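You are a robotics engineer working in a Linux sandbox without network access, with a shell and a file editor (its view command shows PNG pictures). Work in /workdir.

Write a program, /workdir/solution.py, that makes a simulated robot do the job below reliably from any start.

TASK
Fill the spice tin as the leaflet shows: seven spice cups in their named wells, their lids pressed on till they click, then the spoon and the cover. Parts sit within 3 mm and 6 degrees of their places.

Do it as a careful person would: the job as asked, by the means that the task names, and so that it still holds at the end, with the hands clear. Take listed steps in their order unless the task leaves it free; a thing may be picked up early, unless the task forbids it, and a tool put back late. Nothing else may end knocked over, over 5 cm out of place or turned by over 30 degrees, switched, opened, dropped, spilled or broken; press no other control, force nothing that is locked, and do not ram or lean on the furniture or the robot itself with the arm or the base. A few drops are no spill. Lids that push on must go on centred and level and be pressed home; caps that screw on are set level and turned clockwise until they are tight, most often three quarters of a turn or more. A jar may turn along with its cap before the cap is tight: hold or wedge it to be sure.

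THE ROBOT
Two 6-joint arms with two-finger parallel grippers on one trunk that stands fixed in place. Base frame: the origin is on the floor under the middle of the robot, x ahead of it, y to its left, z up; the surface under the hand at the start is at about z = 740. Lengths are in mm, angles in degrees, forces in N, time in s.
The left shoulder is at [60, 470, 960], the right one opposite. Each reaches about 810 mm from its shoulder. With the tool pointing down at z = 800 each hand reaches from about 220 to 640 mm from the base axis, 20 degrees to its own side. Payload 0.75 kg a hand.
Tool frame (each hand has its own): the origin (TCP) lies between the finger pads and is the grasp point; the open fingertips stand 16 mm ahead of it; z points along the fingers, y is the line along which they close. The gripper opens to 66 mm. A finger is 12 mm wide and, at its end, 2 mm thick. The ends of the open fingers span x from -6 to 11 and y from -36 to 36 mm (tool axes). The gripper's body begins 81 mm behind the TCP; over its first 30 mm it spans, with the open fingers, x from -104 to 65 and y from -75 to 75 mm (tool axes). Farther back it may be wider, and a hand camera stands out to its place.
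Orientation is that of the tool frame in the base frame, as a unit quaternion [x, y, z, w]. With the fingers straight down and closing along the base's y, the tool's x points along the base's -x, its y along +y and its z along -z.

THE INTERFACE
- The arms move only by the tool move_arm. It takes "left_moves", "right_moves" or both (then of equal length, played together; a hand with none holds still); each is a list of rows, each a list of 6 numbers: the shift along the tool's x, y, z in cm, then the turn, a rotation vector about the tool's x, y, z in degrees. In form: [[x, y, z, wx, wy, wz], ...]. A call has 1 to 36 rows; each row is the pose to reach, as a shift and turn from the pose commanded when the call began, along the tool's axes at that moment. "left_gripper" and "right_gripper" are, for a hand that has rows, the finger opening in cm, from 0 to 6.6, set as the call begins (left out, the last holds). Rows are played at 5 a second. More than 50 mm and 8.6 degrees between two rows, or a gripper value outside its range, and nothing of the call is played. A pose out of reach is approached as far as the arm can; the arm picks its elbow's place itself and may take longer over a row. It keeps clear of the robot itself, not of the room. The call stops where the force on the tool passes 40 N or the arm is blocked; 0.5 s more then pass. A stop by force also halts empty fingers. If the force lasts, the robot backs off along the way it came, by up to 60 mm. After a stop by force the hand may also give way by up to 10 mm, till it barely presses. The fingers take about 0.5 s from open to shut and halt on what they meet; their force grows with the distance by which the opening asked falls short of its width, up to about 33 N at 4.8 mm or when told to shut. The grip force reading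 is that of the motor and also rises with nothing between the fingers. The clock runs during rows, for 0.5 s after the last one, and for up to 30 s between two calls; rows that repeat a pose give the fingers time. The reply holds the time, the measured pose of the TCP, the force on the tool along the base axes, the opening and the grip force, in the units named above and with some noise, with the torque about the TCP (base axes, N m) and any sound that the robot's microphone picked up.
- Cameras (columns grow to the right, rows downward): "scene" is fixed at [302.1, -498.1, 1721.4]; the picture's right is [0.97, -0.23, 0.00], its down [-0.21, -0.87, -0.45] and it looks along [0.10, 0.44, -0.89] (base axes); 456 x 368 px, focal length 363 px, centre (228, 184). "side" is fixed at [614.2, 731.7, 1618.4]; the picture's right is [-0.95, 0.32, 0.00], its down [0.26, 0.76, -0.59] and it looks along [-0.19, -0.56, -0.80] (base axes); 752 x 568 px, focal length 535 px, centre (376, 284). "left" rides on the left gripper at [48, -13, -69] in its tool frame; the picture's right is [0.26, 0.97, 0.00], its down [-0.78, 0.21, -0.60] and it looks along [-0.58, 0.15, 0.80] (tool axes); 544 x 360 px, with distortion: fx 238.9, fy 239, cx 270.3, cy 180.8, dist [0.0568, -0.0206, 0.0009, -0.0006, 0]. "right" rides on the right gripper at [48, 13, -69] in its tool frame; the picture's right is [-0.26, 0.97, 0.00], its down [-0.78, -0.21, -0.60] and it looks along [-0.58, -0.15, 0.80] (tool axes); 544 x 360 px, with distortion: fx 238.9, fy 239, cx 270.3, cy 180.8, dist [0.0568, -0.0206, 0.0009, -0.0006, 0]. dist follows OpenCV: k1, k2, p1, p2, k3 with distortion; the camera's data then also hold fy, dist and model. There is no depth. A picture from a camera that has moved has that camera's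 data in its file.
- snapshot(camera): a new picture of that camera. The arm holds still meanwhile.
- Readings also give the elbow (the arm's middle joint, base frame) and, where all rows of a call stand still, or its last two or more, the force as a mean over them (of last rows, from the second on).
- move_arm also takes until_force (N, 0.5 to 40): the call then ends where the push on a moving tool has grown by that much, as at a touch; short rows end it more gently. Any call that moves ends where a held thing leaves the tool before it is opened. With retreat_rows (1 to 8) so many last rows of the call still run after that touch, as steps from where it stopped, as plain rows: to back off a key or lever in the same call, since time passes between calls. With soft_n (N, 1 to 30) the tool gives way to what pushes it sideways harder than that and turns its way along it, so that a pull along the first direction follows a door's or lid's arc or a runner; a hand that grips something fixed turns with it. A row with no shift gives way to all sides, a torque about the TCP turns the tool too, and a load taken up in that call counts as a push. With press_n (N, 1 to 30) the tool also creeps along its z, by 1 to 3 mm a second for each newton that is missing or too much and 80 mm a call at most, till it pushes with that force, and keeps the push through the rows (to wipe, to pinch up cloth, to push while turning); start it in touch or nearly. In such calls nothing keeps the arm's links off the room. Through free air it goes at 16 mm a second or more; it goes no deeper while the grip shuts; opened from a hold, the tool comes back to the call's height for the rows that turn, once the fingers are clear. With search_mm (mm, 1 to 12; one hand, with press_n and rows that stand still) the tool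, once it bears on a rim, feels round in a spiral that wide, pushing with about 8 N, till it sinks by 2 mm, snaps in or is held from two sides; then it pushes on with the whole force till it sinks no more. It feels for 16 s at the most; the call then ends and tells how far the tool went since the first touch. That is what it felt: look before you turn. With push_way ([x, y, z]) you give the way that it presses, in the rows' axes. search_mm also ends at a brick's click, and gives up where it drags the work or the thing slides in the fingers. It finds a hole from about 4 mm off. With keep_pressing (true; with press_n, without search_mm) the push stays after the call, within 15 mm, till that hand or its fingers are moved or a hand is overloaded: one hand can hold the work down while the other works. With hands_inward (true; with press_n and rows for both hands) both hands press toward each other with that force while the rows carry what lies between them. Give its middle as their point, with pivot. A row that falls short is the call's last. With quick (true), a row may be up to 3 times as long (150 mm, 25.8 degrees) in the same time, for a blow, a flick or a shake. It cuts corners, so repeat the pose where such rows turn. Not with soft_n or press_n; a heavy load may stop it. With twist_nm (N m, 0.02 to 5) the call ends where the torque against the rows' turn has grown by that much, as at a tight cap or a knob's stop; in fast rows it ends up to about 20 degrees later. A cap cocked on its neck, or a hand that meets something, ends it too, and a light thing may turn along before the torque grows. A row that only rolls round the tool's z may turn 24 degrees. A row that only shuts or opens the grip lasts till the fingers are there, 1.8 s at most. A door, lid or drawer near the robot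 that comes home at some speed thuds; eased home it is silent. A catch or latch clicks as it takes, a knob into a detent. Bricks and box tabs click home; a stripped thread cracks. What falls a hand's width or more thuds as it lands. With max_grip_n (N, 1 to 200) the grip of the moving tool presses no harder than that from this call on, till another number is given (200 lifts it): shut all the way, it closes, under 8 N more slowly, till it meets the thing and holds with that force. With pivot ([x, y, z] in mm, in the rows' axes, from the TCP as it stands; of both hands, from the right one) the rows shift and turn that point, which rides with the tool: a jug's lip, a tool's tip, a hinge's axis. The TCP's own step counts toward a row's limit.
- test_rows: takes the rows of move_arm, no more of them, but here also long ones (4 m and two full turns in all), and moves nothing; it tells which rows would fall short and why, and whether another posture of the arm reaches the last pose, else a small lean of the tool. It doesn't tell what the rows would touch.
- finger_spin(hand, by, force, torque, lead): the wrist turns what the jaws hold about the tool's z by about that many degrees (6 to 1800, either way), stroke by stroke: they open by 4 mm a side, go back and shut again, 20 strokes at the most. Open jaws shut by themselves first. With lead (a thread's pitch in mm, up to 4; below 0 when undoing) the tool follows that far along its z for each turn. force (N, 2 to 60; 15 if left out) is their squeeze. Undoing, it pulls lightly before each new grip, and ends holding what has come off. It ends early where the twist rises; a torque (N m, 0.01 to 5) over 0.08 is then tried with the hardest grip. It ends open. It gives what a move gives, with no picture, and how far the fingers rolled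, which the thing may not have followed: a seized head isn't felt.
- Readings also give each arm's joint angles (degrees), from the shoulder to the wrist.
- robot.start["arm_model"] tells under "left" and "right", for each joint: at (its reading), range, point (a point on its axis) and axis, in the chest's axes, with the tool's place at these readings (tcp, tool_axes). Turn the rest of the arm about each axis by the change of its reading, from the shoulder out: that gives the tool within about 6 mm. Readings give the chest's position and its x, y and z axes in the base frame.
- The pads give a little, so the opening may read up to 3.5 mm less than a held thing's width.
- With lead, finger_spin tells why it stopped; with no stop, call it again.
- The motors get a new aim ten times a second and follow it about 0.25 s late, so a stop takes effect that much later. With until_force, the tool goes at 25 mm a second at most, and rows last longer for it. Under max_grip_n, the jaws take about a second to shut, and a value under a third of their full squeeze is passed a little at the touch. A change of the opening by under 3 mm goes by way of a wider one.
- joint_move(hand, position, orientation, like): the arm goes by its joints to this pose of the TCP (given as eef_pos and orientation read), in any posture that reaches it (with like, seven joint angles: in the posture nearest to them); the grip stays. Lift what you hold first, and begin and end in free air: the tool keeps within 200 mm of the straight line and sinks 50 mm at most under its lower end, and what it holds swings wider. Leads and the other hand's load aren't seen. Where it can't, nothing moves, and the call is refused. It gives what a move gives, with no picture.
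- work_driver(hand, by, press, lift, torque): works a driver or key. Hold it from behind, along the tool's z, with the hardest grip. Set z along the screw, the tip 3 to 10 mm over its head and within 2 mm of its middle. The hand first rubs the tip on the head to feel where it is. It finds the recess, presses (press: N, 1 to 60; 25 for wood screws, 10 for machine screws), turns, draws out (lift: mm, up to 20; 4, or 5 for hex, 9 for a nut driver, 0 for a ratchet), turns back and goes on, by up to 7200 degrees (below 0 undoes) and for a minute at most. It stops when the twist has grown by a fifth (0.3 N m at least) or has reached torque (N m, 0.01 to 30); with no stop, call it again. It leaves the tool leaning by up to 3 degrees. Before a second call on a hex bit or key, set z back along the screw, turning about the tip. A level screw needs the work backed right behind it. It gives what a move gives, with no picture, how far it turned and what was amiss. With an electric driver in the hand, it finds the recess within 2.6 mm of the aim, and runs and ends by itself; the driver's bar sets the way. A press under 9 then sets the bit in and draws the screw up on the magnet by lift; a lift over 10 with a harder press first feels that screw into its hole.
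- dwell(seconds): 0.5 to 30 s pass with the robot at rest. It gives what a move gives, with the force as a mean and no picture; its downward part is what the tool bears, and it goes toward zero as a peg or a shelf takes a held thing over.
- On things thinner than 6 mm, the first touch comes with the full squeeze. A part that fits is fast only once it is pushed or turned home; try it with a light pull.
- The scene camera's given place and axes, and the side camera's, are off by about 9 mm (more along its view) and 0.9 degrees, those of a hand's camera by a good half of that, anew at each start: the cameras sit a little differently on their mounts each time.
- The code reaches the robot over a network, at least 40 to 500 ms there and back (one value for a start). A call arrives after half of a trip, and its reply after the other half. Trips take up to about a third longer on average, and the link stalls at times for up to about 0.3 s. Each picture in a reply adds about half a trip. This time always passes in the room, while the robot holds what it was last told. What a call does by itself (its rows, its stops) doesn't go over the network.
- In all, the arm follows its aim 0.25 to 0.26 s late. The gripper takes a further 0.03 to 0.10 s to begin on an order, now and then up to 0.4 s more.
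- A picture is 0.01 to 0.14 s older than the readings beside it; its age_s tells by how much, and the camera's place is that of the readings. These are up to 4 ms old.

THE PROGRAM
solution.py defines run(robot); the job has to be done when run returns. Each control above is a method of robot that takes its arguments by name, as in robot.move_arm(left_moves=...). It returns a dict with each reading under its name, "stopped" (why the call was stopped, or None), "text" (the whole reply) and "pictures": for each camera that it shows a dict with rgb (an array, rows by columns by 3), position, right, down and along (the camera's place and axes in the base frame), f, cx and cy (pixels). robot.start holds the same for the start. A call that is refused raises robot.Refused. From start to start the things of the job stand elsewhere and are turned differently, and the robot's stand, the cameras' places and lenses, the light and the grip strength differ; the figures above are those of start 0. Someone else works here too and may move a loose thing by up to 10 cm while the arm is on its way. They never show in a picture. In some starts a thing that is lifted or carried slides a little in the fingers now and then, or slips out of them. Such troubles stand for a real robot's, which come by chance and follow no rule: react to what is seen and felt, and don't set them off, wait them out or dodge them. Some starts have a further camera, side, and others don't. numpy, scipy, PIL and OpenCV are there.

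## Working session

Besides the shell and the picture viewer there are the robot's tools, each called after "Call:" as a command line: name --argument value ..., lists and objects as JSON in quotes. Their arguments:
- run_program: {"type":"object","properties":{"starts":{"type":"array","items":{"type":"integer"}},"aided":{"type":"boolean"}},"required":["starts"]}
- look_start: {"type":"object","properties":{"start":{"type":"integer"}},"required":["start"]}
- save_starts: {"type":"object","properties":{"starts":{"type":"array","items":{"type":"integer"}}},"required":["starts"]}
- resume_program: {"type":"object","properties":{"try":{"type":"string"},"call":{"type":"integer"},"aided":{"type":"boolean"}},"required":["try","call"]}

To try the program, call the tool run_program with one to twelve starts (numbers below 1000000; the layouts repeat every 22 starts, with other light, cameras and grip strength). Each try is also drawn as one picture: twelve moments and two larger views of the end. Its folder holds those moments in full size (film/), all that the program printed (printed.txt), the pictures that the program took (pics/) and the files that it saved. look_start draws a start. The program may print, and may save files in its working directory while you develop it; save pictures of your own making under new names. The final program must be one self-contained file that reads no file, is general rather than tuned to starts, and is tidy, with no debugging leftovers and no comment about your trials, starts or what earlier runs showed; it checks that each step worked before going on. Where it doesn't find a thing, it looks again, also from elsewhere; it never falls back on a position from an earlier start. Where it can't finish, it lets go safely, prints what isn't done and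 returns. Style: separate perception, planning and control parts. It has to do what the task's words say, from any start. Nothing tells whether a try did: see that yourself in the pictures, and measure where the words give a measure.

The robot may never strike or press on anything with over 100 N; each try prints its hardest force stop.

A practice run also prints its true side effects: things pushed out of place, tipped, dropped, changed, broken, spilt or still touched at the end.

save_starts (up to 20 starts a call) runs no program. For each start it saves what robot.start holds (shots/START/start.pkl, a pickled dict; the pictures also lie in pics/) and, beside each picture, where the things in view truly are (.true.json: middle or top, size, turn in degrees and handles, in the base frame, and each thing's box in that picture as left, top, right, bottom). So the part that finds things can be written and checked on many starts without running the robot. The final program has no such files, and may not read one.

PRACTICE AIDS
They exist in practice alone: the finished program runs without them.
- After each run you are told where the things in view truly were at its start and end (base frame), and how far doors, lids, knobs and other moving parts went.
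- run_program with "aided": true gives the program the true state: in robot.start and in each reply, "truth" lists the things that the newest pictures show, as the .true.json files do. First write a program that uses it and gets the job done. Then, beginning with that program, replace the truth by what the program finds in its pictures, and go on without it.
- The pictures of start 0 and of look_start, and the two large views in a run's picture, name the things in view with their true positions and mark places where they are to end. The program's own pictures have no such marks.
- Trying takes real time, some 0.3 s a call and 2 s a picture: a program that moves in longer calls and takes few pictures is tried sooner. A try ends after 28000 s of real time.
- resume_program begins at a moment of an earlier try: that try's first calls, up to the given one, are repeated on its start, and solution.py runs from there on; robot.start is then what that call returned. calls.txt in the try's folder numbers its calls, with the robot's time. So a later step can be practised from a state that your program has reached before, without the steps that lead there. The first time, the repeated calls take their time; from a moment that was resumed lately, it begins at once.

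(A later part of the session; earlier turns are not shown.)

Call:
run_program --starts '[202,203,204,205,206,207,208,209]' --aided false

```text
start 202: the program ran to its end; ended at 780 s after 425 calls; force stops 0; side effects: none; picture: runs/043_start202/film.png
truly, at the start (base frame, mm): spice tin middle [517.0, 71.0, 760.0], turned -93.0 degrees; garam masala cup middle [341.0, 250.0, 761.0], turned -91.0 degrees; turmeric cup middle [360.0, 447.0, 761.0], turned 180.0 degrees; chilli cup middle [353.0, 355.0, 761.0], turned 85.0 degrees; cardamom cup middle [277.0, 447.0, 761.0], turned 89.0 degrees; mustard cup middle [470.0, 516.0, 761.0], turned -178.0 degrees; coriander cup middle [721.0, 305.0, 761.0], turned 84.0 degrees; mace cup middle [642.0, 457.0, 761.0], turned -98.0 degrees; spice spoon middle [404.0, -106.0, 774.0], turned -99.0 degrees; tin cover middle [500.0, -260.0, 787.0], turned -90.0 degrees; cup lid middle [468.0, 354.0, 751.0], turned 152.0 degrees; cup lid middle [343.0, 148.0, 751.0], turned 96.0 degrees; cup lid middle [246.0, 33.0, 751.0], turned -106.0 degrees; cup lid middle [326.0, -113.0, 751.0], turned -65.0 degrees; cup lid middle [330.0, -232.0, 751.0], turned -30.0 degrees; cup lid middle [329.0, -349.0, 751.0], turned -131.0 degrees
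truly, at the end (base frame, mm): spice tin middle [517.0, 71.0, 760.0], turned -93.0 degrees; garam masala cup middle [517.0, 71.0, 765.0], turned -55.0 degrees; turmeric cup middle [513.0, 2.0, 765.0], turned -150.0 degrees; chilli cup middle [574.0, 34.0, 765.0], turned 132.0 degrees; cardamom cup middle [578.0, 102.0, 765.0], turned 169.0 degrees; mustard cup middle [522.0, 138.0, 765.0], turned 156.0 degrees; coriander cup middle [460.0, 109.0, 765.0], turned 26.0 degrees; mace cup middle [457.0, 41.0, 765.0], turned -163.0 degrees; spice spoon middle [427.0, 76.0, 786.0], turned -94.0 degrees; tin cover middle [518.0, 71.0, 801.0], turned -103.0 degrees; cup lid middle [517.0, 71.0, 793.0], turned 175.0 degrees; cup lid middle [522.0, 138.0, 793.0], turned 146.0 degrees; cup lid middle [574.0, 34.0, 793.0], turned -38.0 degrees; cup lid middle [578.0, 102.0, 793.0], turned -35.0 degrees; cup lid middle [460.0, 109.0, 793.0], turned -29.0 degrees; cup lid middle [513.0, 2.0, 793.0], turned -175.0 degrees
Setback: the move stopped: stopped in row 13 (right hand): the held thing left the tool; the commanded pose is now the measured one.
The tin is filled and covered.

start 203: the program ran to its end; ended at 880 s after 479 calls; force stops 0; side effects: none; picture: runs/043_start203/film.png
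truly, at the start (base frame, mm): spice tin middle [571.0, 12.0, 760.0], turned -178.0 degrees; garam masala cup middle [707.0, 450.0, 761.0], turned -18.0 degrees; turmeric cup middle [397.0, 486.0, 761.0], turned 107.0 degrees; chilli cup middle [397.0, 114.0, 761.0], turned 178.0 degrees; cardamom cup middle [617.0, 447.0, 761.0], turned 26.0 degrees; mustard cup middle [416.0, 275.0, 761.0], turned 8.0 degrees; coriander cup middle [309.0, 230.0, 761.0], turned -151.0 degrees; mace cup middle [504.0, 380.0, 761.0], turned -48.0 degrees; spice spoon middle [433.0, -193.0, 774.0], turned -92.0 degrees; tin cover middle [604.0, -309.0, 787.0], turned -88.0 degrees; cup lid middle [406.0, 372.0, 751.0], turned 59.0 degrees; cup lid middle [380.0, 2.0, 751.0], turned 81.0 degrees; cup lid middle [355.0, -89.0, 751.0], turned -15.0 degrees; cup lid middle [315.0, -187.0, 751.0], turned -23.0 degrees; cup lid middle [324.0, -470.0, 751.0], turned 124.0 degrees; cup lid middle [367.0, -362.0, 751.0], turned -141.0 degrees
truly, at the end (base frame, mm): spice tin middle [472.0, -9.0, 760.0], turned -170.0 degrees; garam masala cup middle [473.0, -9.0, 765.0], turned -44.0 degrees; turmeric cup middle [406.0, -20.0, 765.0], turned 126.0 degrees; chilli cup middle [448.0, -73.0, 765.0], turned 167.0 degrees; cardamom cup middle [517.0, -60.0, 765.0], turned -35.0 degrees; mustard cup middle [539.0, 2.0, 765.0], turned -52.0 degrees; coriander cup middle [496.0, 55.0, 765.0], turned -73.0 degrees; mace cup middle [429.0, 43.0, 765.0], turned -59.0 degrees; spice spoon middle [457.0, 79.0, 786.0], turned 9.0 degrees; tin cover middle [472.0, -8.0, 801.0], turned -68.0 degrees; cup lid middle [539.0, 2.0, 793.0], turned 87.0 degrees; cup lid middle [429.0, 43.0, 793.0], turned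 110.0 degrees; cup lid middle [496.0, 55.0, 793.0], turned 12.0 degrees; cup lid middle [406.0, -20.0, 793.0], turned -64.0 degrees; cup lid middle [473.0, -9.0, 793.0], turned 109.0 degrees; cup lid middle [517.0, -60.0, 793.0], turned -178.0 degrees
The tin is filled and covered.

start 204: the program ran to its end; ended at 763 s after 433 calls; force stops 0; side effects: none; picture: runs/043_start204/film.png
truly, at the start (base frame, mm): spice tin middle [470.0, 150.0, 760.0], turned -93.0 degrees; garam masala cup middle [538.0, 324.0, 761.0], turned -1.0 degrees; turmeric cup middle [354.0, 435.0, 761.0], turned -90.0 degrees; chilli cup middle [619.0, 453.0, 761.0], turned -129.0 degrees; cardamom cup middle [262.0, 320.0, 761.0], turned 90.0 degrees; mustard cup middle [414.0, 564.0, 761.0], turned 57.0 degrees; coriander cup middle [586.0, 578.0, 761.0], turned -39.0 degrees; mace cup middle [262.0, 429.0, 761.0], turned -124.0 degrees; spice spoon middle [347.0, -65.0, 774.0], turned -73.0 degrees; tin cover middle [548.0, -240.0, 787.0], turned 90.0 degrees; cup lid middle [292.0, 231.0, 751.0], turned -78.0 degrees; cup lid middle [246.0, 126.0, 751.0], turned -85.0 degrees; cup lid middle [251.0, 25.0, 751.0], turned -80.0 degrees; cup lid middle [370.0, -149.0, 751.0], turned 31.0 degrees; cup lid middle [247.0, -123.0, 751.0], turned 65.0 degrees; cup lid middle [300.0, -241.0, 751.0], turned -87.0 degrees
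truly, at the end (base frame, mm): spice tin middle [474.0, 146.0, 760.0], turned -94.0 degrees; garam masala cup middle [475.0, 146.0, 765.0], turned -17.0 degrees; turmeric cup middle [470.0, 77.0, 765.0], turned -88.0 degrees; chilli cup middle [531.0, 108.0, 765.0], turned -154.0 degrees; cardamom cup middle [535.0, 175.0, 765.0], turned 145.0 degrees; mustard cup middle [480.0, 213.0, 765.0], turned 29.0 degrees; coriander cup middle [419.0, 184.0, 765.0], turned -97.0 degrees; mace cup middle [414.0, 116.0, 765.0], turned -127.0 degrees; spice spoon middle [386.0, 152.0, 786.0], turned -94.0 degrees; tin cover middle [475.0, 147.0, 801.0], turned 84.0 degrees; cup lid middle [535.0, 175.0, 793.0], turned -2.0 degrees; cup lid middle [475.0, 146.0, 793.0], turned 8.0 degrees; cup lid middle [531.0, 108.0, 793.0], turned -3.0 degrees; cup lid middle [419.0, 184.0, 793.0], turned -4.0 degrees; cup lid middle [480.0, 213.0, 793.0], turned 100.0 degrees; cup lid middle [470.0, 77.0, 793.0], turned -137.0 degrees
The tin is filled and covered.

start 205: the program ran to its end; ended at 834 s after 470 calls; force stops 0; side effects: none; picture: runs/043_start205/film.png
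truly, at the start (base frame, mm): spice tin middle [438.0, 40.0, 760.0], turned -90.0 degrees; garam masala cup middle [271.0, 349.0, 761.0], turned 134.0 degrees; turmeric cup middle [608.0, 425.0, 761.0], turned 95.0 degrees; chilli cup middle [234.0, 200.0, 761.0], turned -130.0 degrees; cardamom cup middle [418.0, 367.0, 761.0], turned -107.0 degrees; mustard cup middle [679.0, 322.0, 761.0], turned 26.0 degrees; coriander cup middle [546.0, 222.0, 761.0], turned -130.0 degrees; mace cup middle [471.0, 475.0, 761.0], turned -128.0 degrees; spice spoon middle [360.0, -118.0, 774.0], turned -85.0 degrees; tin cover middle [450.0, -260.0, 787.0], turned -90.0 degrees; cup lid middle [324.0, 226.0, 751.0], turned 170.0 degrees; cup lid middle [241.0, 61.0, 751.0], turned -77.0 degrees; cup lid middle [242.0, -58.0, 751.0], turned 41.0 degrees; cup lid middle [260.0, -140.0, 751.0], turned -90.0 degrees; cup lid middle [276.0, -276.0, 751.0], turned -92.0 degrees; cup lid middle [476.0, -460.0, 751.0], turned -119.0 degrees
truly, at the end (base frame, mm): spice tin middle [439.0, 39.0, 760.0], turned -90.0 degrees; garam masala cup middle [439.0, 39.0, 765.0], turned -169.0 degrees; turmeric cup middle [439.0, -28.0, 765.0], turned 41.0 degrees; chilli cup middle [498.0, 6.0, 765.0], turned -47.0 degrees; cardamom cup middle [498.0, 73.0, 765.0], turned -103.0 degrees; mustard cup middle [438.0, 108.0, 765.0], turned -28.0 degrees; coriander cup middle [380.0, 73.0, 765.0], turned -145.0 degrees; mace cup middle [380.0, 6.0, 765.0], turned -156.0 degrees; spice spoon middle [350.0, 38.0, 786.0], turned -90.0 degrees; tin cover middle [439.0, 38.0, 801.0], turned -105.0 degrees; cup lid middle [498.0, 73.0, 793.0], turned -131.0 degrees; cup lid middle [380.0, 73.0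, 793.0], turned -57.0 degrees; cup lid middle [438.0, 108.0, 793.0], turned 85.0 degrees; cup lid middle [380.0, 6.0, 793.0], turned 163.0 degrees; cup lid middle [439.0, -28.0, 793.0], turned -120.0 degrees; cup lid middle [498.0, 6.0, 793.0], turned -121.0 degrees
Setback: the move stopped: stopped in row 11 (left hand): the held thing left the tool; the commanded pose is now the measured one.
Setback: the move stopped: stopped in row 18 (right hand): the held thing left the tool; the commanded pose is now the measured one.
The tin is filled and covered.

start 206: the program ran to its end; ended at 792 s after 472 calls; force stops 0; side effects: none; picture: runs/043_start206/film.png
truly, at the start (base frame, mm): spice tin middle [579.0, 106.0, 760.0], turned -92.0 degrees; garam masala cup middle [687.0, 379.0, 761.0], turned -156.0 degrees; turmeric cup middle [435.0, 328.0, 761.0], turned -107.0 degrees; chilli cup middle [641.0, 292.0, 761.0], turned -11.0 degrees; cardamom cup middle [587.0, 609.0, 761.0], turned 115.0 degrees; mustard cup middle [374.0, 518.0, 761.0], turned 34.0 degrees; coriander cup middle [325.0, 322.0, 761.0], turned -53.0 degrees; mace cup middle [482.0, 435.0, 761.0], turned -138.0 degrees; spice spoon middle [438.0, -79.0, 774.0], turned -74.0 degrees; tin cover middle [571.0, -323.0, 787.0], turned -68.0 degrees; cup lid middle [327.0, 217.0, 751.0], turned -79.0 degrees; cup lid middle [353.0, 99.0, 751.0], turned -51.0 degrees; cup lid middle [348.0, -35.0, 751.0], turned -78.0 degrees; cup lid middle [543.0, -68.0, 751.0], turned -56.0 degrees; cup lid middle [340.0, -245.0, 751.0], turned -72.0 degrees; cup lid middle [358.0, -341.0, 751.0], turned 158.0 degrees
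truly, at the end (base frame, mm): spice tin middle [576.0, 86.0, 760.0], turned -93.0 degrees; garam masala cup middle [577.0, 86.0, 765.0], turned 177.0 degrees; turmeric cup middle [574.0, 18.0, 765.0], turned -85.0 degrees; chilli cup middle [633.0, 50.0, 765.0], turned -6.0 degrees; cardamom cup middle [637.0, 117.0, 765.0], turned 89.0 degrees; mustard cup middle [579.0, 154.0, 765.0], turned 20.0 degrees; coriander cup middle [520.0, 123.0, 765.0], turned -12.0 degrees; mace cup middle [516.0, 55.0, 765.0], turned -120.0 degrees; spice spoon middle [488.0, 90.0, 786.0], turned -93.0 degrees; tin cover middle [577.0, 87.0, 801.0], turned -61.0 degrees; cup lid middle [577.0, 86.0, 793.0], turned -18.0 degrees; cup lid middle [579.0, 154.0, 793.0], turned 6.0 degrees; cup lid middle [520.0, 123.0, 793.0], turned -55.0 degrees; cup lid middle [637.0, 117.0, 793.0], turned 45.0 degrees; cup lid middle [574.0, 18.0, 793.0], turned -109.0 degrees; cup lid middle [516.0, 55.0, 793.0], turned 129.0 degrees
The tin is filled and covered.

start 207: the program ran to its end; ended at 812 s after 508 calls; force stops 0; side effects: none; picture: runs/043_start207/film.png
truly, at the start (base frame, mm): spice tin middle [608.0, 149.0, 760.0], turned -87.0 degrees; garam masala cup middle [408.0, 272.0, 761.0], turned -105.0 degrees; turmeric cup middle [515.0, 649.0, 761.0], turned -120.0 degrees; chilli cup middle [442.0, 352.0, 761.0], turned -106.0 degrees; cardamom cup middle [750.0, 435.0, 761.0], turned -8.0 degrees; mustard cup middle [398.0, 549.0, 761.0], turned -123.0 degrees; coriander cup middle [677.0, 347.0, 761.0], turned 107.0 degrees; mace cup middle [487.0, 515.0, 761.0], turned 165.0 degrees; spice spoon middle [488.0, -20.0, 774.0], turned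 -90.0 degrees; tin cover middle [623.0, -181.0, 787.0], turned -83.0 degrees; cup lid middle [660.0, 513.0, 751.0], turned 152.0 degrees; cup lid middle [408.0, 134.0, 751.0], turned 161.0 degrees; cup lid middle [409.0, 35.0, 751.0], turned -101.0 degrees; cup lid middle [414.0, -45.0, 751.0], turned -85.0 degrees; cup lid middle [415.0, -147.0, 751.0], turned -108.0 degrees; cup lid middle [411.0, -241.0, 751.0], turned -126.0 degrees
truly, at the end (base frame, mm): spice tin middle [518.0, 123.0, 760.0], turned -85.0 degrees; garam masala cup middle [519.0, 123.0, 765.0], turned -57.0 degrees; turmeric cup middle [525.0, 55.0, 765.0], turned -131.0 degrees; chilli cup middle [580.0, 94.0, 765.0], turned -73.0 degrees; cardamom cup middle [573.0, 162.0, 765.0], turned -45.0 degrees; mustard cup middle [512.0, 191.0, 765.0], turned -138.0 degrees; coriander cup middle [456.0, 152.0, 765.0], turned 74.0 degrees; mace cup middle [462.0, 84.0, 765.0], turned 163.0 degrees; spice spoon middle [430.0, 115.0, 786.0], turned -85.0 degrees; tin cover middle [518.0, 122.0, 801.0], turned -77.0 degrees; cup lid middle [456.0, 152.0, 793.0], turned 116.0 degrees; cup lid middle [512.0, 191.0, 793.0], turned -146.0 degrees; cup lid middle [462.0, 84.0, 793.0], turned -64.0 degrees; cup lid middle [519.0, 123.0, 793.0], turned -50.0 degrees; cup lid middle [573.0, 162.0, 793.0], turned -81.0 degrees; cup lid middle [525.0, 55.0, 793.0], turned -92.0 degrees
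The tin is filled and covered.

start 208: the program ran to its end; ended at 887 s after 482 calls; force stops 0; side effects: none; picture: runs/043_start208/film.png
truly, at the start (base frame, mm): spice tin middle [500.0, -36.0, 760.0], turned 177.0 degrees; garam masala cup middle [274.0, 457.0, 761.0], turned 82.0 degrees; turmeric cup middle [443.0, 447.0, 761.0], turned 20.0 degrees; chilli cup middle [311.0, 156.0, 761.0], turned -6.0 degrees; cardamom cup middle [709.0, 337.0, 761.0], turned -97.0 degrees; mustard cup middle [244.0, 296.0, 761.0], turned 107.0 degrees; coriander cup middle [493.0, 166.0, 761.0], turned -61.0 degrees; mace cup middle [352.0, 363.0, 761.0], turned 42.0 degrees; spice spoon middle [405.0, -203.0, 774.0], turned -97.0 degrees; tin cover middle [526.0, -427.0, 787.0], turned 17.0 degrees; cup lid middle [324.0, -266.0, 751.0], turned -130.0 degrees; cup lid middle [251.0, 23.0, 751.0], turned 169.0 degrees; cup lid middle [294.0, -128.0, 751.0], turned 85.0 degrees; cup lid middle [324.0, -357.0, 751.0], turned 26.0 degrees; cup lid middle [232.0, -288.0, 751.0], turned 158.0 degrees; cup lid middle [228.0, -398.0, 751.0], turned -60.0 degrees
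truly, at the end (base frame, mm): spice tin middle [502.0, -34.0, 760.0], turned 177.0 degrees; garam masala cup middle [503.0, -34.0, 765.0], turned 135.0 degrees; turmeric cup middle [435.0, -31.0, 765.0], turned 31.0 degrees; chilli cup middle [466.0, -93.0, 765.0], turned -14.0 degrees; cardamom cup middle [535.0, -95.0, 765.0], turned -176.0 degrees; mustard cup middle [571.0, -38.0, 765.0], turned 106.0 degrees; coriander cup middle [539.0, 22.0, 765.0], turned -5.0 degrees; mace cup middle [470.0, 25.0, 765.0], turned 51.0 degrees; spice spoon middle [506.0, 55.0, 786.0], turned 178.0 degrees; tin cover middle [503.0, -34.0, 801.0], turned 27.0 degrees; cup lid middle [535.0, -95.0, 793.0], turned -152.0 degrees; cup lid middle [539.0, 22.0, 793.0], turned -126.0 degrees; cup lid middle [466.0, -93.0, 793.0], turned 33.0 degrees; cup lid middle [435.0, -31.0, 793.0], turned -2.0 degrees; cup lid middle [503.0, -34.0, 793.0], turned 67.0 degrees; cup lid middle [571.0, -38.0, 793.0], turned -153.0 degrees
Setback: the move stopped: stopped in row 12 (left hand): the held thing left the tool; the commanded pose is now the measured one.
The tin is filled and covered.

start 209: the program ran to its end; ended at 700 s after 427 calls; force stops 0; side effects: none; picture: runs/043_start209/film.png
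truly, at the start (base frame, mm): spice tin middle [480.0, 159.0, 760.0], turned 91.0 degrees; garam masala cup middle [445.0, 575.0, 761.0], turned -109.0 degrees; turmeric cup middle [662.0, 514.0, 761.0], turned -116.0 degrees; chilli cup middle [392.0, 456.0, 761.0], turned -142.0 degrees; cardamom cup middle [553.0, 555.0, 761.0], turned 91.0 degrees; mustard cup middle [553.0, 331.0, 761.0], turned 88.0 degrees; coriander cup middle [384.0, 340.0, 761.0], turned 54.0 degrees; mace cup middle [295.0, 440.0, 761.0], turned -165.0 degrees; spice spoon middle [460.0, -15.0, 774.0], turned -112.0 degrees; tin cover middle [511.0, -187.0, 787.0], turned 95.0 degrees; cup lid middle [316.0, 222.0, 751.0], turned 87.0 degrees; cup lid middle [305.0, 138.0, 751.0], turned -82.0 degrees; cup lid middle [315.0, 57.0, 751.0], turned -76.0 degrees; cup lid middle [300.0, -25.0, 751.0], turned -84.0 degrees; cup lid middle [330.0, -142.0, 751.0], turned -93.0 degrees; cup lid middle [331.0, -252.0, 751.0], turned 26.0 degrees
truly, at the end (base frame, mm): spice tin middle [480.0, 159.0, 760.0], turned 91.0 degrees; garam masala cup middle [480.0, 158.0, 765.0], turned -132.0 degrees; turmeric cup middle [479.0, 227.0, 765.0], turned 171.0 degrees; chilli cup middle [421.0, 191.0, 765.0], turned -135.0 degrees; cardamom cup middle [421.0, 125.0, 765.0], turned 6.0 degrees; mustard cup middle [481.0, 92.0, 765.0], turned 7.0 degrees; coriander cup middle [539.0, 125.0, 765.0], turned 150.0 degrees; mace cup middle [539.0, 193.0, 765.0], turned -126.0 degrees; spice spoon middle [569.0, 160.0, 786.0], turned -89.0 degrees; tin cover middle [480.0, 160.0, 801.0], turned 96.0 degrees; cup lid middle [480.0, 158.0, 793.0], turned 148.0 degrees; cup lid middle [539.0, 193.0,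 793.0], turned -14.0 degrees; cup lid middle [421.0, 191.0, 793.0], turned -73.0 degrees; cup lid middle [539.0, 125.0, 793.0], turned -36.0 degrees; cup lid middle [479.0, 227.0, 793.0], turned -96.0 degrees; cup lid middle [421.0, 125.0, 793.0], turned -6.0 degrees
Setback: the cardamom cup is not where it was.
The tin is filled and covered.
```

```bash
cd /workdir; cd dev; cat t65.py; python t65.py 043
```

```text
from P import *
ims=[]
for d in sorted(glob.glob('/workdir/runs/%s_start*'%sys.argv[1])):
    f=sorted(glob.glob(d+'/pics/*.png'))[-1];im=pic(f)['rgb'].copy();cv2.putText(im,d[-3:],(5,25),0,.9,(255,0,255),2);ims.append(im)
while len(ims)%3:ims.append(0*ims[0])
Image.fromarray(np.vstack([np.hstack(ims[i:i+3]) for i in range(0,len(ims),3)])).save('/workdir/tmp/last%s.png'%sys.argv[1])
```

View /workdir/tmp/last043.png

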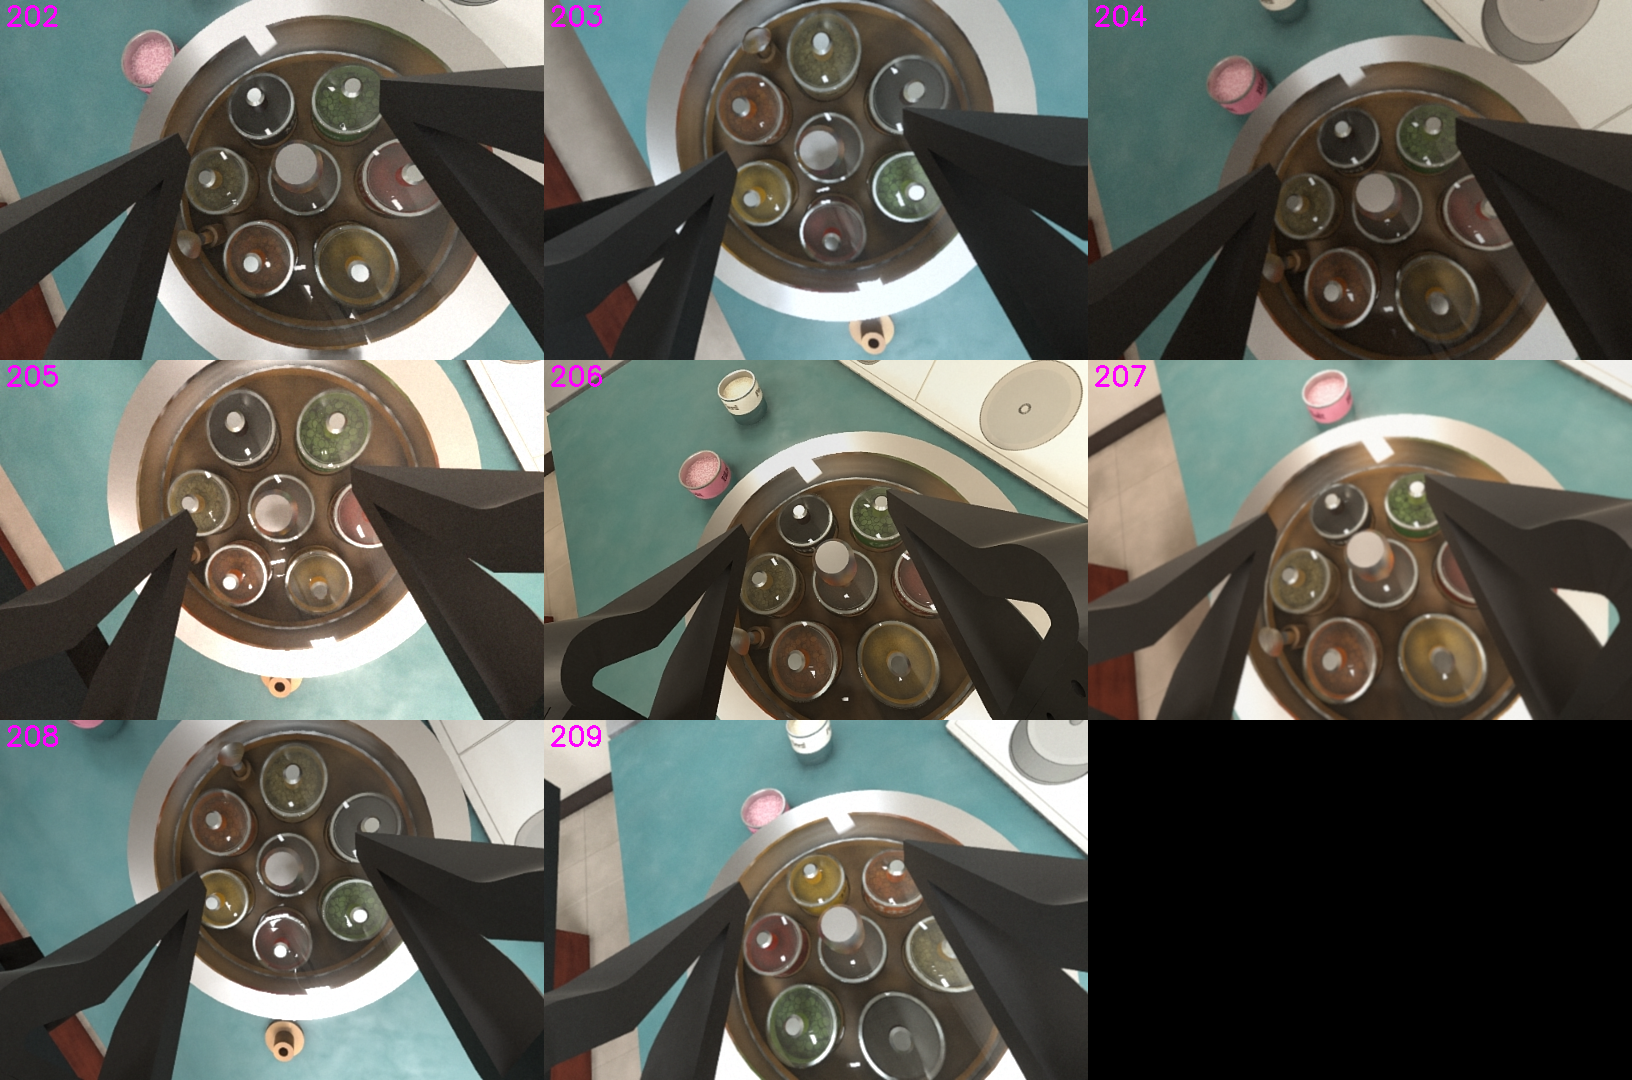

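Call:
run_program --starts '[210,211,212,213,214,215,216,217]' --aided false

```text
start 210: the program ran to its end; ended at 667 s after 413 calls; force stops 0; side effects: none; picture: runs/044_start210/film.png
truly, at the start (base frame, mm): spice tin middle [501.0, 100.0, 760.0], turned -87.0 degrees; garam masala cup middle [461.0, 375.0, 761.0], turned 134.0 degrees; turmeric cup middle [651.0, 378.0, 761.0], turned -8.0 degrees; chilli cup middle [380.0, 366.0, 761.0], turned -3.0 degrees; cardamom cup middle [553.0, 516.0, 761.0], turned -50.0 degrees; mustard cup middle [296.0, 532.0, 761.0], turned 46.0 degrees; coriander cup middle [590.0, 286.0, 761.0], turned -71.0 degrees; mace cup middle [327.0, 210.0, 761.0], turned 35.0 degrees; spice spoon middle [389.0, -86.0, 774.0], turned -86.0 degrees; tin cover middle [547.0, -192.0, 787.0], turned 178.0 degrees; cup lid middle [281.0, 361.0, 751.0], turned 169.0 degrees; cup lid middle [313.0, 60.0, 751.0], turned -74.0 degrees; cup lid middle [297.0, -84.0, 751.0], turned -130.0 degrees; cup lid middle [307.0, -384.0, 751.0], turned 139.0 degrees; cup lid middle [360.0, -193.0, 751.0], turned 177.0 degrees; cup lid middle [319.0, -277.0, 751.0], turned 98.0 degrees
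truly, at the end (base frame, mm): spice tin middle [504.0, 97.0, 760.0], turned -87.0 degrees; garam masala cup middle [504.0, 97.0, 765.0], turned -153.0 degrees; turmeric cup middle [507.0, 28.0, 765.0], turned -30.0 degrees; chilli cup middle [565.0, 66.0, 765.0], turned 31.0 degrees; cardamom cup middle [560.0, 134.0, 765.0], turned -92.0 degrees; mustard cup middle [500.0, 164.0, 765.0], turned 48.0 degrees; coriander cup middle [443.0, 127.0, 765.0], turned -98.0 degrees; mace cup middle [446.0, 60.0, 765.0], turned 55.0 degrees; spice spoon middle [414.0, 93.0, 786.0], turned -87.0 degrees; tin cover middle [504.0, 98.0, 801.0], turned 164.0 degrees; cup lid middle [565.0, 66.0, 793.0], turned -122.0 degrees; cup lid middle [560.0, 134.0, 793.0], turned -20.0 degrees; cup lid middle [500.0, 164.0, 793.0], turned -116.0 degrees; cup lid middle [504.0, 97.0, 793.0], turned 105.0 degrees; cup lid middle [443.0, 127.0, 793.0], turned 171.0 degrees; cup lid middle [446.0, 60.0, 793.0], turned 55.0 degrees
The tin is filled and covered.

start 211: the program ran to its end; ended at 641 s after 411 calls; force stops 0; side effects: none; picture: runs/044_start211/film.png
truly, at the start (base frame, mm): spice tin middle [468.0, 90.0, 760.0], turned -88.0 degrees; garam masala cup middle [514.0, 273.0, 761.0], turned -44.0 degrees; turmeric cup middle [380.0, 600.0, 761.0], turned -73.0 degrees; chilli cup middle [289.0, 246.0, 761.0], turned 131.0 degrees; cardamom cup middle [523.0, 477.0, 761.0], turned 119.0 degrees; mustard cup middle [263.0, 490.0, 761.0], turned 57.0 degrees; coriander cup middle [388.0, 472.0, 761.0], turned -138.0 degrees; mace cup middle [330.0, 357.0, 761.0], turned 52.0 degrees; spice spoon middle [353.0, -72.0, 774.0], turned -92.0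 degrees; tin cover middle [472.0, -241.0, 787.0], turned -83.0 degrees; cup lid middle [239.0, 352.0, 751.0], turned -133.0 degrees; cup lid middle [252.0, -249.0, 751.0], turned 51.0 degrees; cup lid middle [265.0, -4.0, 751.0], turned -63.0 degrees; cup lid middle [291.0, 143.0, 751.0], turned 147.0 degrees; cup lid middle [307.0, -433.0, 751.0], turned 175.0 degrees; cup lid middle [269.0, -120.0, 751.0], turned -65.0 degrees
truly, at the end (base frame, mm): spice tin middle [468.0, 90.0, 760.0], turned -88.0 degrees; garam masala cup middle [467.0, 91.0, 765.0], turned -34.0 degrees; turmeric cup middle [470.0, 23.0, 765.0], turned -129.0 degrees; chilli cup middle [527.0, 59.0, 765.0], turned -155.0 degrees; cardamom cup middle [524.0, 127.0, 765.0], turned 95.0 degrees; mustard cup middle [464.0, 158.0, 765.0], turned 109.0 degrees; coriander cup middle [407.0, 123.0, 765.0], turned -133.0 degrees; mace cup middle [411.0, 54.0, 765.0], turned 67.0 degrees; spice spoon middle [378.0, 86.0, 786.0], turned -87.0 degrees; tin cover middle [468.0, 91.0, 801.0], turned -100.0 degrees; cup lid middle [464.0, 158.0, 793.0], turned -87.0 degrees; cup lid middle [411.0, 54.0, 793.0], turned -8.0 degrees; cup lid middle [524.0, 127.0, 793.0], turned -8.0 degrees; cup lid middle [467.0, 91.0, 793.0], turned -153.0 degrees; cup lid middle [407.0, 123.0, 793.0], turned 155.0 degrees; cup lid middle [527.0, 59.0, 793.0], turned -24.0 degrees
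The tin is filled and covered.

start 212: the program ran to its end; ended at 833 s after 490 calls; force stops 0; side effects: none; picture: runs/044_start212/film.png
truly, at the start (base frame, mm): spice tin middle [543.0, 9.0, 760.0], turned -87.0 degrees; garam masala cup middle [370.0, 115.0, 761.0], turned 84.0 degrees; turmeric cup middle [467.0, 493.0, 761.0], turned -174.0 degrees; chilli cup middle [416.0, 217.0, 761.0], turned 79.0 degrees; cardamom cup middle [456.0, 333.0, 761.0], turned -92.0 degrees; mustard cup middle [351.0, 343.0, 761.0], turned -85.0 degrees; coriander cup middle [578.0, 366.0, 761.0], turned 113.0 degrees; mace cup middle [551.0, 479.0, 761.0], turned 39.0 degrees; spice spoon middle [427.0, -192.0, 774.0], turned -86.0 degrees; tin cover middle [585.0, -317.0, 787.0], turned -90.0 degrees; cup lid middle [335.0, 227.0, 751.0], turned -173.0 degrees; cup lid middle [378.0, 15.0, 751.0], turned -89.0 degrees; cup lid middle [346.0, -91.0, 751.0], turned -70.0 degrees; cup lid middle [347.0, -170.0, 751.0], turned -92.0 degrees; cup lid middle [413.0, -272.0, 751.0], turned 167.0 degrees; cup lid middle [327.0, -456.0, 751.0], turned -144.0 degrees
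truly, at the end (base frame, mm): spice tin middle [551.0, -1.0, 760.0], turned -83.0 degrees; garam masala cup middle [551.0, -2.0, 765.0], turned 142.0 degrees; turmeric cup middle [561.0, -68.0, 765.0], turned -173.0 degrees; chilli cup middle [614.0, -28.0, 765.0], turned 67.0 degrees; cardamom cup middle [606.0, 40.0, 765.0], turned -64.0 degrees; mustard cup middle [543.0, 66.0, 765.0], turned -58.0 degrees; coriander cup middle [490.0, 25.0, 765.0], turned 96.0 degrees; mace cup middle [498.0, -42.0, 765.0], turned -53.0 degrees; spice spoon middle [463.0, -12.0, 786.0], turned -83.0 degrees; tin cover middle [551.0, -1.0, 801.0], turned -92.0 degrees; cup lid middle [606.0, 40.0, 793.0], turned -122.0 degrees; cup lid middle [490.0, 25.0, 793.0], turned -68.0 degrees; cup lid middle [543.0, 66.0, 793.0], turned -47.0 degrees; cup lid middle [551.0, -2.0, 793.0], turned -143.0 degrees; cup lid middle [498.0, -42.0, 793.0], turned 146.0 degrees; cup lid middle [614.0, -28.0, 793.0], turned -167.0 degrees
Setback: the chilli cup is not where it was.
Setback: the mace cup did not arrive over its place.
The tin is filled and covered.

start 213: the program ran to its end; ended at 760 s after 415 calls; force stops 0; side effects: none; picture: runs/044_start213/film.png
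truly, at the start (base frame, mm): spice tin middle [513.0, -5.0, 760.0], turned -95.0 degrees; garam masala cup middle [329.0, 39.0, 761.0], turned 82.0 degrees; turmeric cup middle [440.0, 366.0, 761.0], turned 106.0 degrees; chilli cup middle [581.0, 192.0, 761.0], turned -174.0 degrees; cardamom cup middle [431.0, 504.0, 761.0], turned 85.0 degrees; mustard cup middle [376.0, 189.0, 761.0], turned -81.0 degrees; coriander cup middle [654.0, 403.0, 761.0], turned 15.0 degrees; mace cup middle [331.0, 307.0, 761.0], turned 46.0 degrees; spice spoon middle [384.0, -171.0, 774.0], turned -95.0 degrees; tin cover middle [598.0, -423.0, 787.0], turned -79.0 degrees; cup lid middle [286.0, 138.0, 751.0], turned -88.0 degrees; cup lid middle [298.0, -39.0, 751.0], turned 96.0 degrees; cup lid middle [583.0, -178.0, 751.0], turned -178.0 degrees; cup lid middle [291.0, -200.0, 751.0], turned -78.0 degrees; cup lid middle [336.0, -279.0, 751.0], turned 179.0 degrees; cup lid middle [334.0, -406.0, 751.0], turned 156.0 degrees
truly, at the end (base frame, mm): spice tin middle [515.0, -4.0, 760.0], turned -95.0 degrees; garam masala cup middle [514.0, -5.0, 765.0], turned 48.0 degrees; turmeric cup middle [510.0, -72.0, 765.0], turned 126.0 degrees; chilli cup middle [572.0, -43.0, 765.0], turned -157.0 degrees; cardamom cup middle [576.0, 25.0, 765.0], turned 75.0 degrees; mustard cup middle [522.0, 63.0, 765.0], turned -14.0 degrees; coriander cup middle [461.0, 35.0, 765.0], turned -32.0 degrees; mace cup middle [454.0, -33.0, 765.0], turned 96.0 degrees; tin cover middle [515.0, -4.0, 801.0], turned -62.0 degrees; cup lid middle [576.0, 25.0, 793.0], turned -20.0 degrees; cup lid middle [522.0, 63.0, 793.0], turned 131.0 degrees; cup lid middle [454.0, -33.0, 793.0], turned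 -159.0 degrees; cup lid middle [514.0, -5.0, 793.0], turned -142.0 degrees; cup lid middle [461.0, 35.0, 793.0], turned 137.0 degrees; cup lid middle [572.0, -43.0, 793.0], turned 123.0 degrees; cup lid middle [510.0, -72.0, 793.0], turned 31.0 degrees
The tin is filled and covered.

start 214: the program ran to its end; ended at 684 s after 412 calls; force stops 0; side effects: none; picture: runs/044_start214/film.png
truly, at the start (base frame, mm): spice tin middle [504.0, 7.0, 760.0], turned -87.0 degrees; garam masala cup middle [381.0, 485.0, 761.0], turned 153.0 degrees; turmeric cup middle [576.0, 192.0, 761.0], turned 165.0 degrees; chilli cup middle [348.0, 403.0, 761.0], turned -8.0 degrees; cardamom cup middle [682.0, 356.0, 761.0], turned 168.0 degrees; mustard cup middle [508.0, 376.0, 761.0], turned -179.0 degrees; coriander cup middle [587.0, 436.0, 761.0], turned 5.0 degrees; mace cup middle [342.0, 261.0, 761.0], turned -5.0 degrees; spice spoon middle [432.0, -155.0, 774.0], turned -80.0 degrees; tin cover middle [500.0, -310.0, 787.0], turned -90.0 degrees; cup lid middle [326.0, 107.0, 751.0], turned -97.0 degrees; cup lid middle [294.0, 24.0, 751.0], turned 179.0 degrees; cup lid middle [299.0, -102.0, 751.0], turned 75.0 degrees; cup lid middle [292.0, -182.0, 751.0], turned -86.0 degrees; cup lid middle [296.0, -281.0, 751.0], turned 122.0 degrees; cup lid middle [298.0, -397.0, 751.0], turned -125.0 degrees
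truly, at the end (base frame, mm): spice tin middle [505.0, 6.0, 760.0], turned -88.0 degrees; garam masala cup middle [506.0, 6.0, 765.0], turned 158.0 degrees; turmeric cup middle [509.0, -62.0, 765.0], turned 179.0 degrees; chilli cup middle [566.0, -26.0, 765.0], turned 17.0 degrees; cardamom cup middle [562.0, 43.0, 765.0], turned 126.0 degrees; mustard cup middle [503.0, 73.0, 765.0], turned 168.0 degrees; coriander cup middle [446.0, 37.0, 765.0], turned -28.0 degrees; mace cup middle [448.0, -30.0, 765.0], turned 7.0 degrees; spice spoon middle [416.0, 2.0, 786.0], turned -87.0 degrees; tin cover middle [506.0, 7.0, 801.0], turned -99.0 degrees; cup lid middle [446.0, 37.0, 793.0], turned -49.0 degrees; cup lid middle [503.0, 73.0, 793.0], turned -132.0 degrees; cup lid middle [562.0, 43.0, 793.0], turned 107.0 degrees; cup lid middle [566.0, -26.0, 793.0], turned -136.0 degrees; cup lid middle [448.0, -30.0, 793.0], turned 78.0 degrees; cup lid middle [506.0, 6.0, 793.0], turned -176.0 degrees
The tin is filled and covered.

start 215: the program ran to its end; ended at 671 s after 425 calls; force stops 0; side effects: none; picture: runs/044_start215/film.png
truly, at the start (base frame, mm): spice tin middle [487.0, 106.0, 760.0], turned -93.0 degrees; garam masala cup middle [318.0, 589.0, 761.0], turned 86.0 degrees; turmeric cup middle [467.0, 582.0, 761.0], turned -36.0 degrees; chilli cup middle [314.0, 330.0, 761.0], turned 179.0 degrees; cardamom cup middle [754.0, 480.0, 761.0], turned -53.0 degrees; mustard cup middle [610.0, 282.0, 761.0], turned 51.0 degrees; coriander cup middle [706.0, 361.0, 761.0], turned -69.0 degrees; mace cup middle [415.0, 444.0, 761.0], turned -142.0 degrees; spice spoon middle [446.0, -63.0, 774.0], turned -116.0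 degrees; tin cover middle [554.0, -249.0, 787.0], turned -91.0 degrees; cup lid middle [317.0, 191.0, 751.0], turned -103.0 degrees; cup lid middle [299.0, 96.0, 751.0], turned 26.0 degrees; cup lid middle [361.0, -308.0, 751.0], turned -162.0 degrees; cup lid middle [340.0, -79.0, 751.0], turned 37.0 degrees; cup lid middle [331.0, -212.0, 751.0], turned -87.0 degrees; cup lid middle [309.0, -397.0, 751.0], turned -126.0 degrees
truly, at the end (base frame, mm): spice tin middle [487.0, 106.0, 760.0], turned -93.0 degrees; garam masala cup middle [487.0, 105.0, 765.0], turned 70.0 degrees; turmeric cup middle [483.0, 37.0, 765.0], turned -83.0 degrees; chilli cup middle [544.0, 70.0, 765.0], turned -132.0 degrees; cardamom cup middle [548.0, 136.0, 765.0], turned -118.0 degrees; mustard cup middle [490.0, 174.0, 765.0], turned 18.0 degrees; coriander cup middle [430.0, 142.0, 765.0], turned -129.0 degrees; mace cup middle [427.0, 75.0, 765.0], turned -154.0 degrees; spice spoon middle [398.0, 111.0, 786.0], turned -93.0 degrees; tin cover middle [487.0, 106.0, 801.0], turned -98.0 degrees; cup lid middle [544.0, 70.0, 793.0], turned -42.0 degrees; cup lid middle [490.0, 174.0, 793.0], turned 72.0 degrees; cup lid middle [427.0, 75.0, 793.0], turned 166.0 degrees; cup lid middle [548.0, 136.0, 793.0], turned 65.0 degrees; cup lid middle [430.0, 142.0, 793.0], turned -113.0 degrees; cup lid middle [487.0, 105.0, 793.0], turned -172.0 degrees
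Setback: the lid is not where it was.
The tin is filled and covered.

start 216: the program ran to its end; ended at 713 s after 438 calls; force stops 0; side effects: none; picture: runs/044_start216/film.png
truly, at the start (base frame, mm): spice tin middle [577.0, 48.0, 760.0], turned -94.0 degrees; garam masala cup middle [443.0, 341.0, 761.0], turned 2.0 degrees; turmeric cup middle [609.0, 442.0, 761.0], turned -149.0 degrees; chilli cup middle [403.0, 158.0, 761.0], turned 78.0 degrees; cardamom cup middle [340.0, 247.0, 761.0], turned 171.0 degrees; mustard cup middle [355.0, 424.0, 761.0], turned -7.0 degrees; coriander cup middle [437.0, 427.0, 761.0], turned -73.0 degrees; mace cup middle [517.0, 408.0, 761.0], turned 10.0 degrees; spice spoon middle [419.0, -116.0, 774.0], turned -85.0 degrees; tin cover middle [538.0, -280.0, 787.0], turned -97.0 degrees; cup lid middle [323.0, 138.0, 751.0], turned 91.0 degrees; cup lid middle [373.0, 36.0, 751.0], turned -129.0 degrees; cup lid middle [342.0, -70.0, 751.0], turned -7.0 degrees; cup lid middle [343.0, -154.0, 751.0], turned 18.0 degrees; cup lid middle [360.0, -230.0, 751.0], turned -90.0 degrees; cup lid middle [354.0, -329.0, 751.0], turned 78.0 degrees
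truly, at the end (base frame, mm): spice tin middle [561.0, 57.0, 760.0], turned -93.0 degrees; garam masala cup middle [562.0, 57.0, 765.0], turned 47.0 degrees; turmeric cup middle [558.0, -11.0, 765.0], turned -141.0 degrees; chilli cup middle [619.0, 19.0, 765.0], turned 130.0 degrees; cardamom cup middle [621.0, 87.0, 765.0], turned -107.0 degrees; mustard cup middle [566.0, 125.0, 765.0], turned -9.0 degrees; coriander cup middle [505.0, 95.0, 765.0], turned -29.0 degrees; mace cup middle [502.0, 27.0, 765.0], turned 4.0 degrees; spice spoon middle [473.0, 62.0, 786.0], turned -93.0 degrees; tin cover middle [562.0, 56.0, 801.0], turned -114.0 degrees; cup lid middle [621.0, 87.0, 793.0], turned 157.0 degrees; cup lid middle [566.0, 125.0, 793.0], turned -91.0 degrees; cup lid middle [562.0, 57.0, 793.0], turned 22.0 degrees; cup lid middle [619.0, 19.0, 793.0], turned 56.0 degrees; cup lid middle [505.0, 95.0, 793.0], turned -88.0 degrees; cup lid middle [558.0, -11.0, 793.0], turned 35.0 degrees
The tin is filled and covered.

start 217: the program ran to its end; ended at 645 s after 413 calls; force stops 0; side effects: none; picture: runs/044_start217/film.png
truly, at the start (base frame, mm): spice tin middle [470.0, -9.0, 760.0], turned -87.0 degrees; garam masala cup middle [595.0, 171.0, 761.0], turned 17.0 degrees; turmeric cup middle [516.0, 415.0, 761.0], turned 31.0 degrees; chilli cup middle [291.0, 300.0, 761.0], turned -68.0 degrees; cardamom cup middle [417.0, 340.0, 761.0], turned 169.0 degrees; mustard cup middle [321.0, 462.0, 761.0], turned -9.0 degrees; coriander cup middle [645.0, 297.0, 761.0], turned 134.0 degrees; mace cup middle [504.0, 182.0, 761.0], turned -28.0 degrees; spice spoon middle [338.0, -170.0, 774.0], turned -90.0 degrees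; tin cover middle [480.0, -322.0, 787.0], turned -95.0 degrees; cup lid middle [325.0, 168.0, 751.0], turned -87.0 degrees; cup lid middle [255.0, -195.0, 751.0], turned -53.0 degrees; cup lid middle [262.0, -70.0, 751.0], turned 3.0 degrees; cup lid middle [235.0, -284.0, 751.0], turned 143.0 degrees; cup lid middle [248.0, -459.0, 751.0], turned -173.0 degrees; cup lid middle [266.0, -374.0, 751.0], turned -88.0 degrees
truly, at the end (base frame, mm): spice tin middle [470.0, -9.0, 760.0], turned -86.0 degrees; garam masala cup middle [472.0, -8.0, 765.0], turned -9.0 degrees; turmeric cup middle [475.0, -76.0, 765.0], turned 38.0 degrees; chilli cup middle [530.0, -39.0, 765.0], turned 13.0 degrees; cardamom cup middle [528.0, 28.0, 765.0], turned -179.0 degrees; mustard cup middle [466.0, 60.0, 765.0], turned -5.0 degrees; coriander cup middle [410.0, 22.0, 765.0], turned 99.0 degrees; mace cup middle [413.0, -47.0, 765.0], turned -27.0 degrees; spice spoon middle [381.0, -15.0, 786.0], turned -88.0 degrees; tin cover middle [471.0, -8.0, 801.0], turned -95.0 degrees; cup lid middle [528.0, 28.0, 793.0], turned -27.0 degrees; cup lid middle [413.0, -47.0, 793.0], turned -99.0 degrees; cup lid middle [466.0, 60.0, 793.0], turned 39.0 degrees; cup lid middle [472.0, -8.0, 793.0], turned 86.0 degrees; cup lid middle [530.0, -39.0, 793.0], turned 114.0 degrees; cup lid middle [410.0, 22.0, 793.0], turned -154.0 degrees
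The tin is filled and covered.
```

```bash
cd /workdir; cd dev; python t65.py 044
```

```text
(no output)
```

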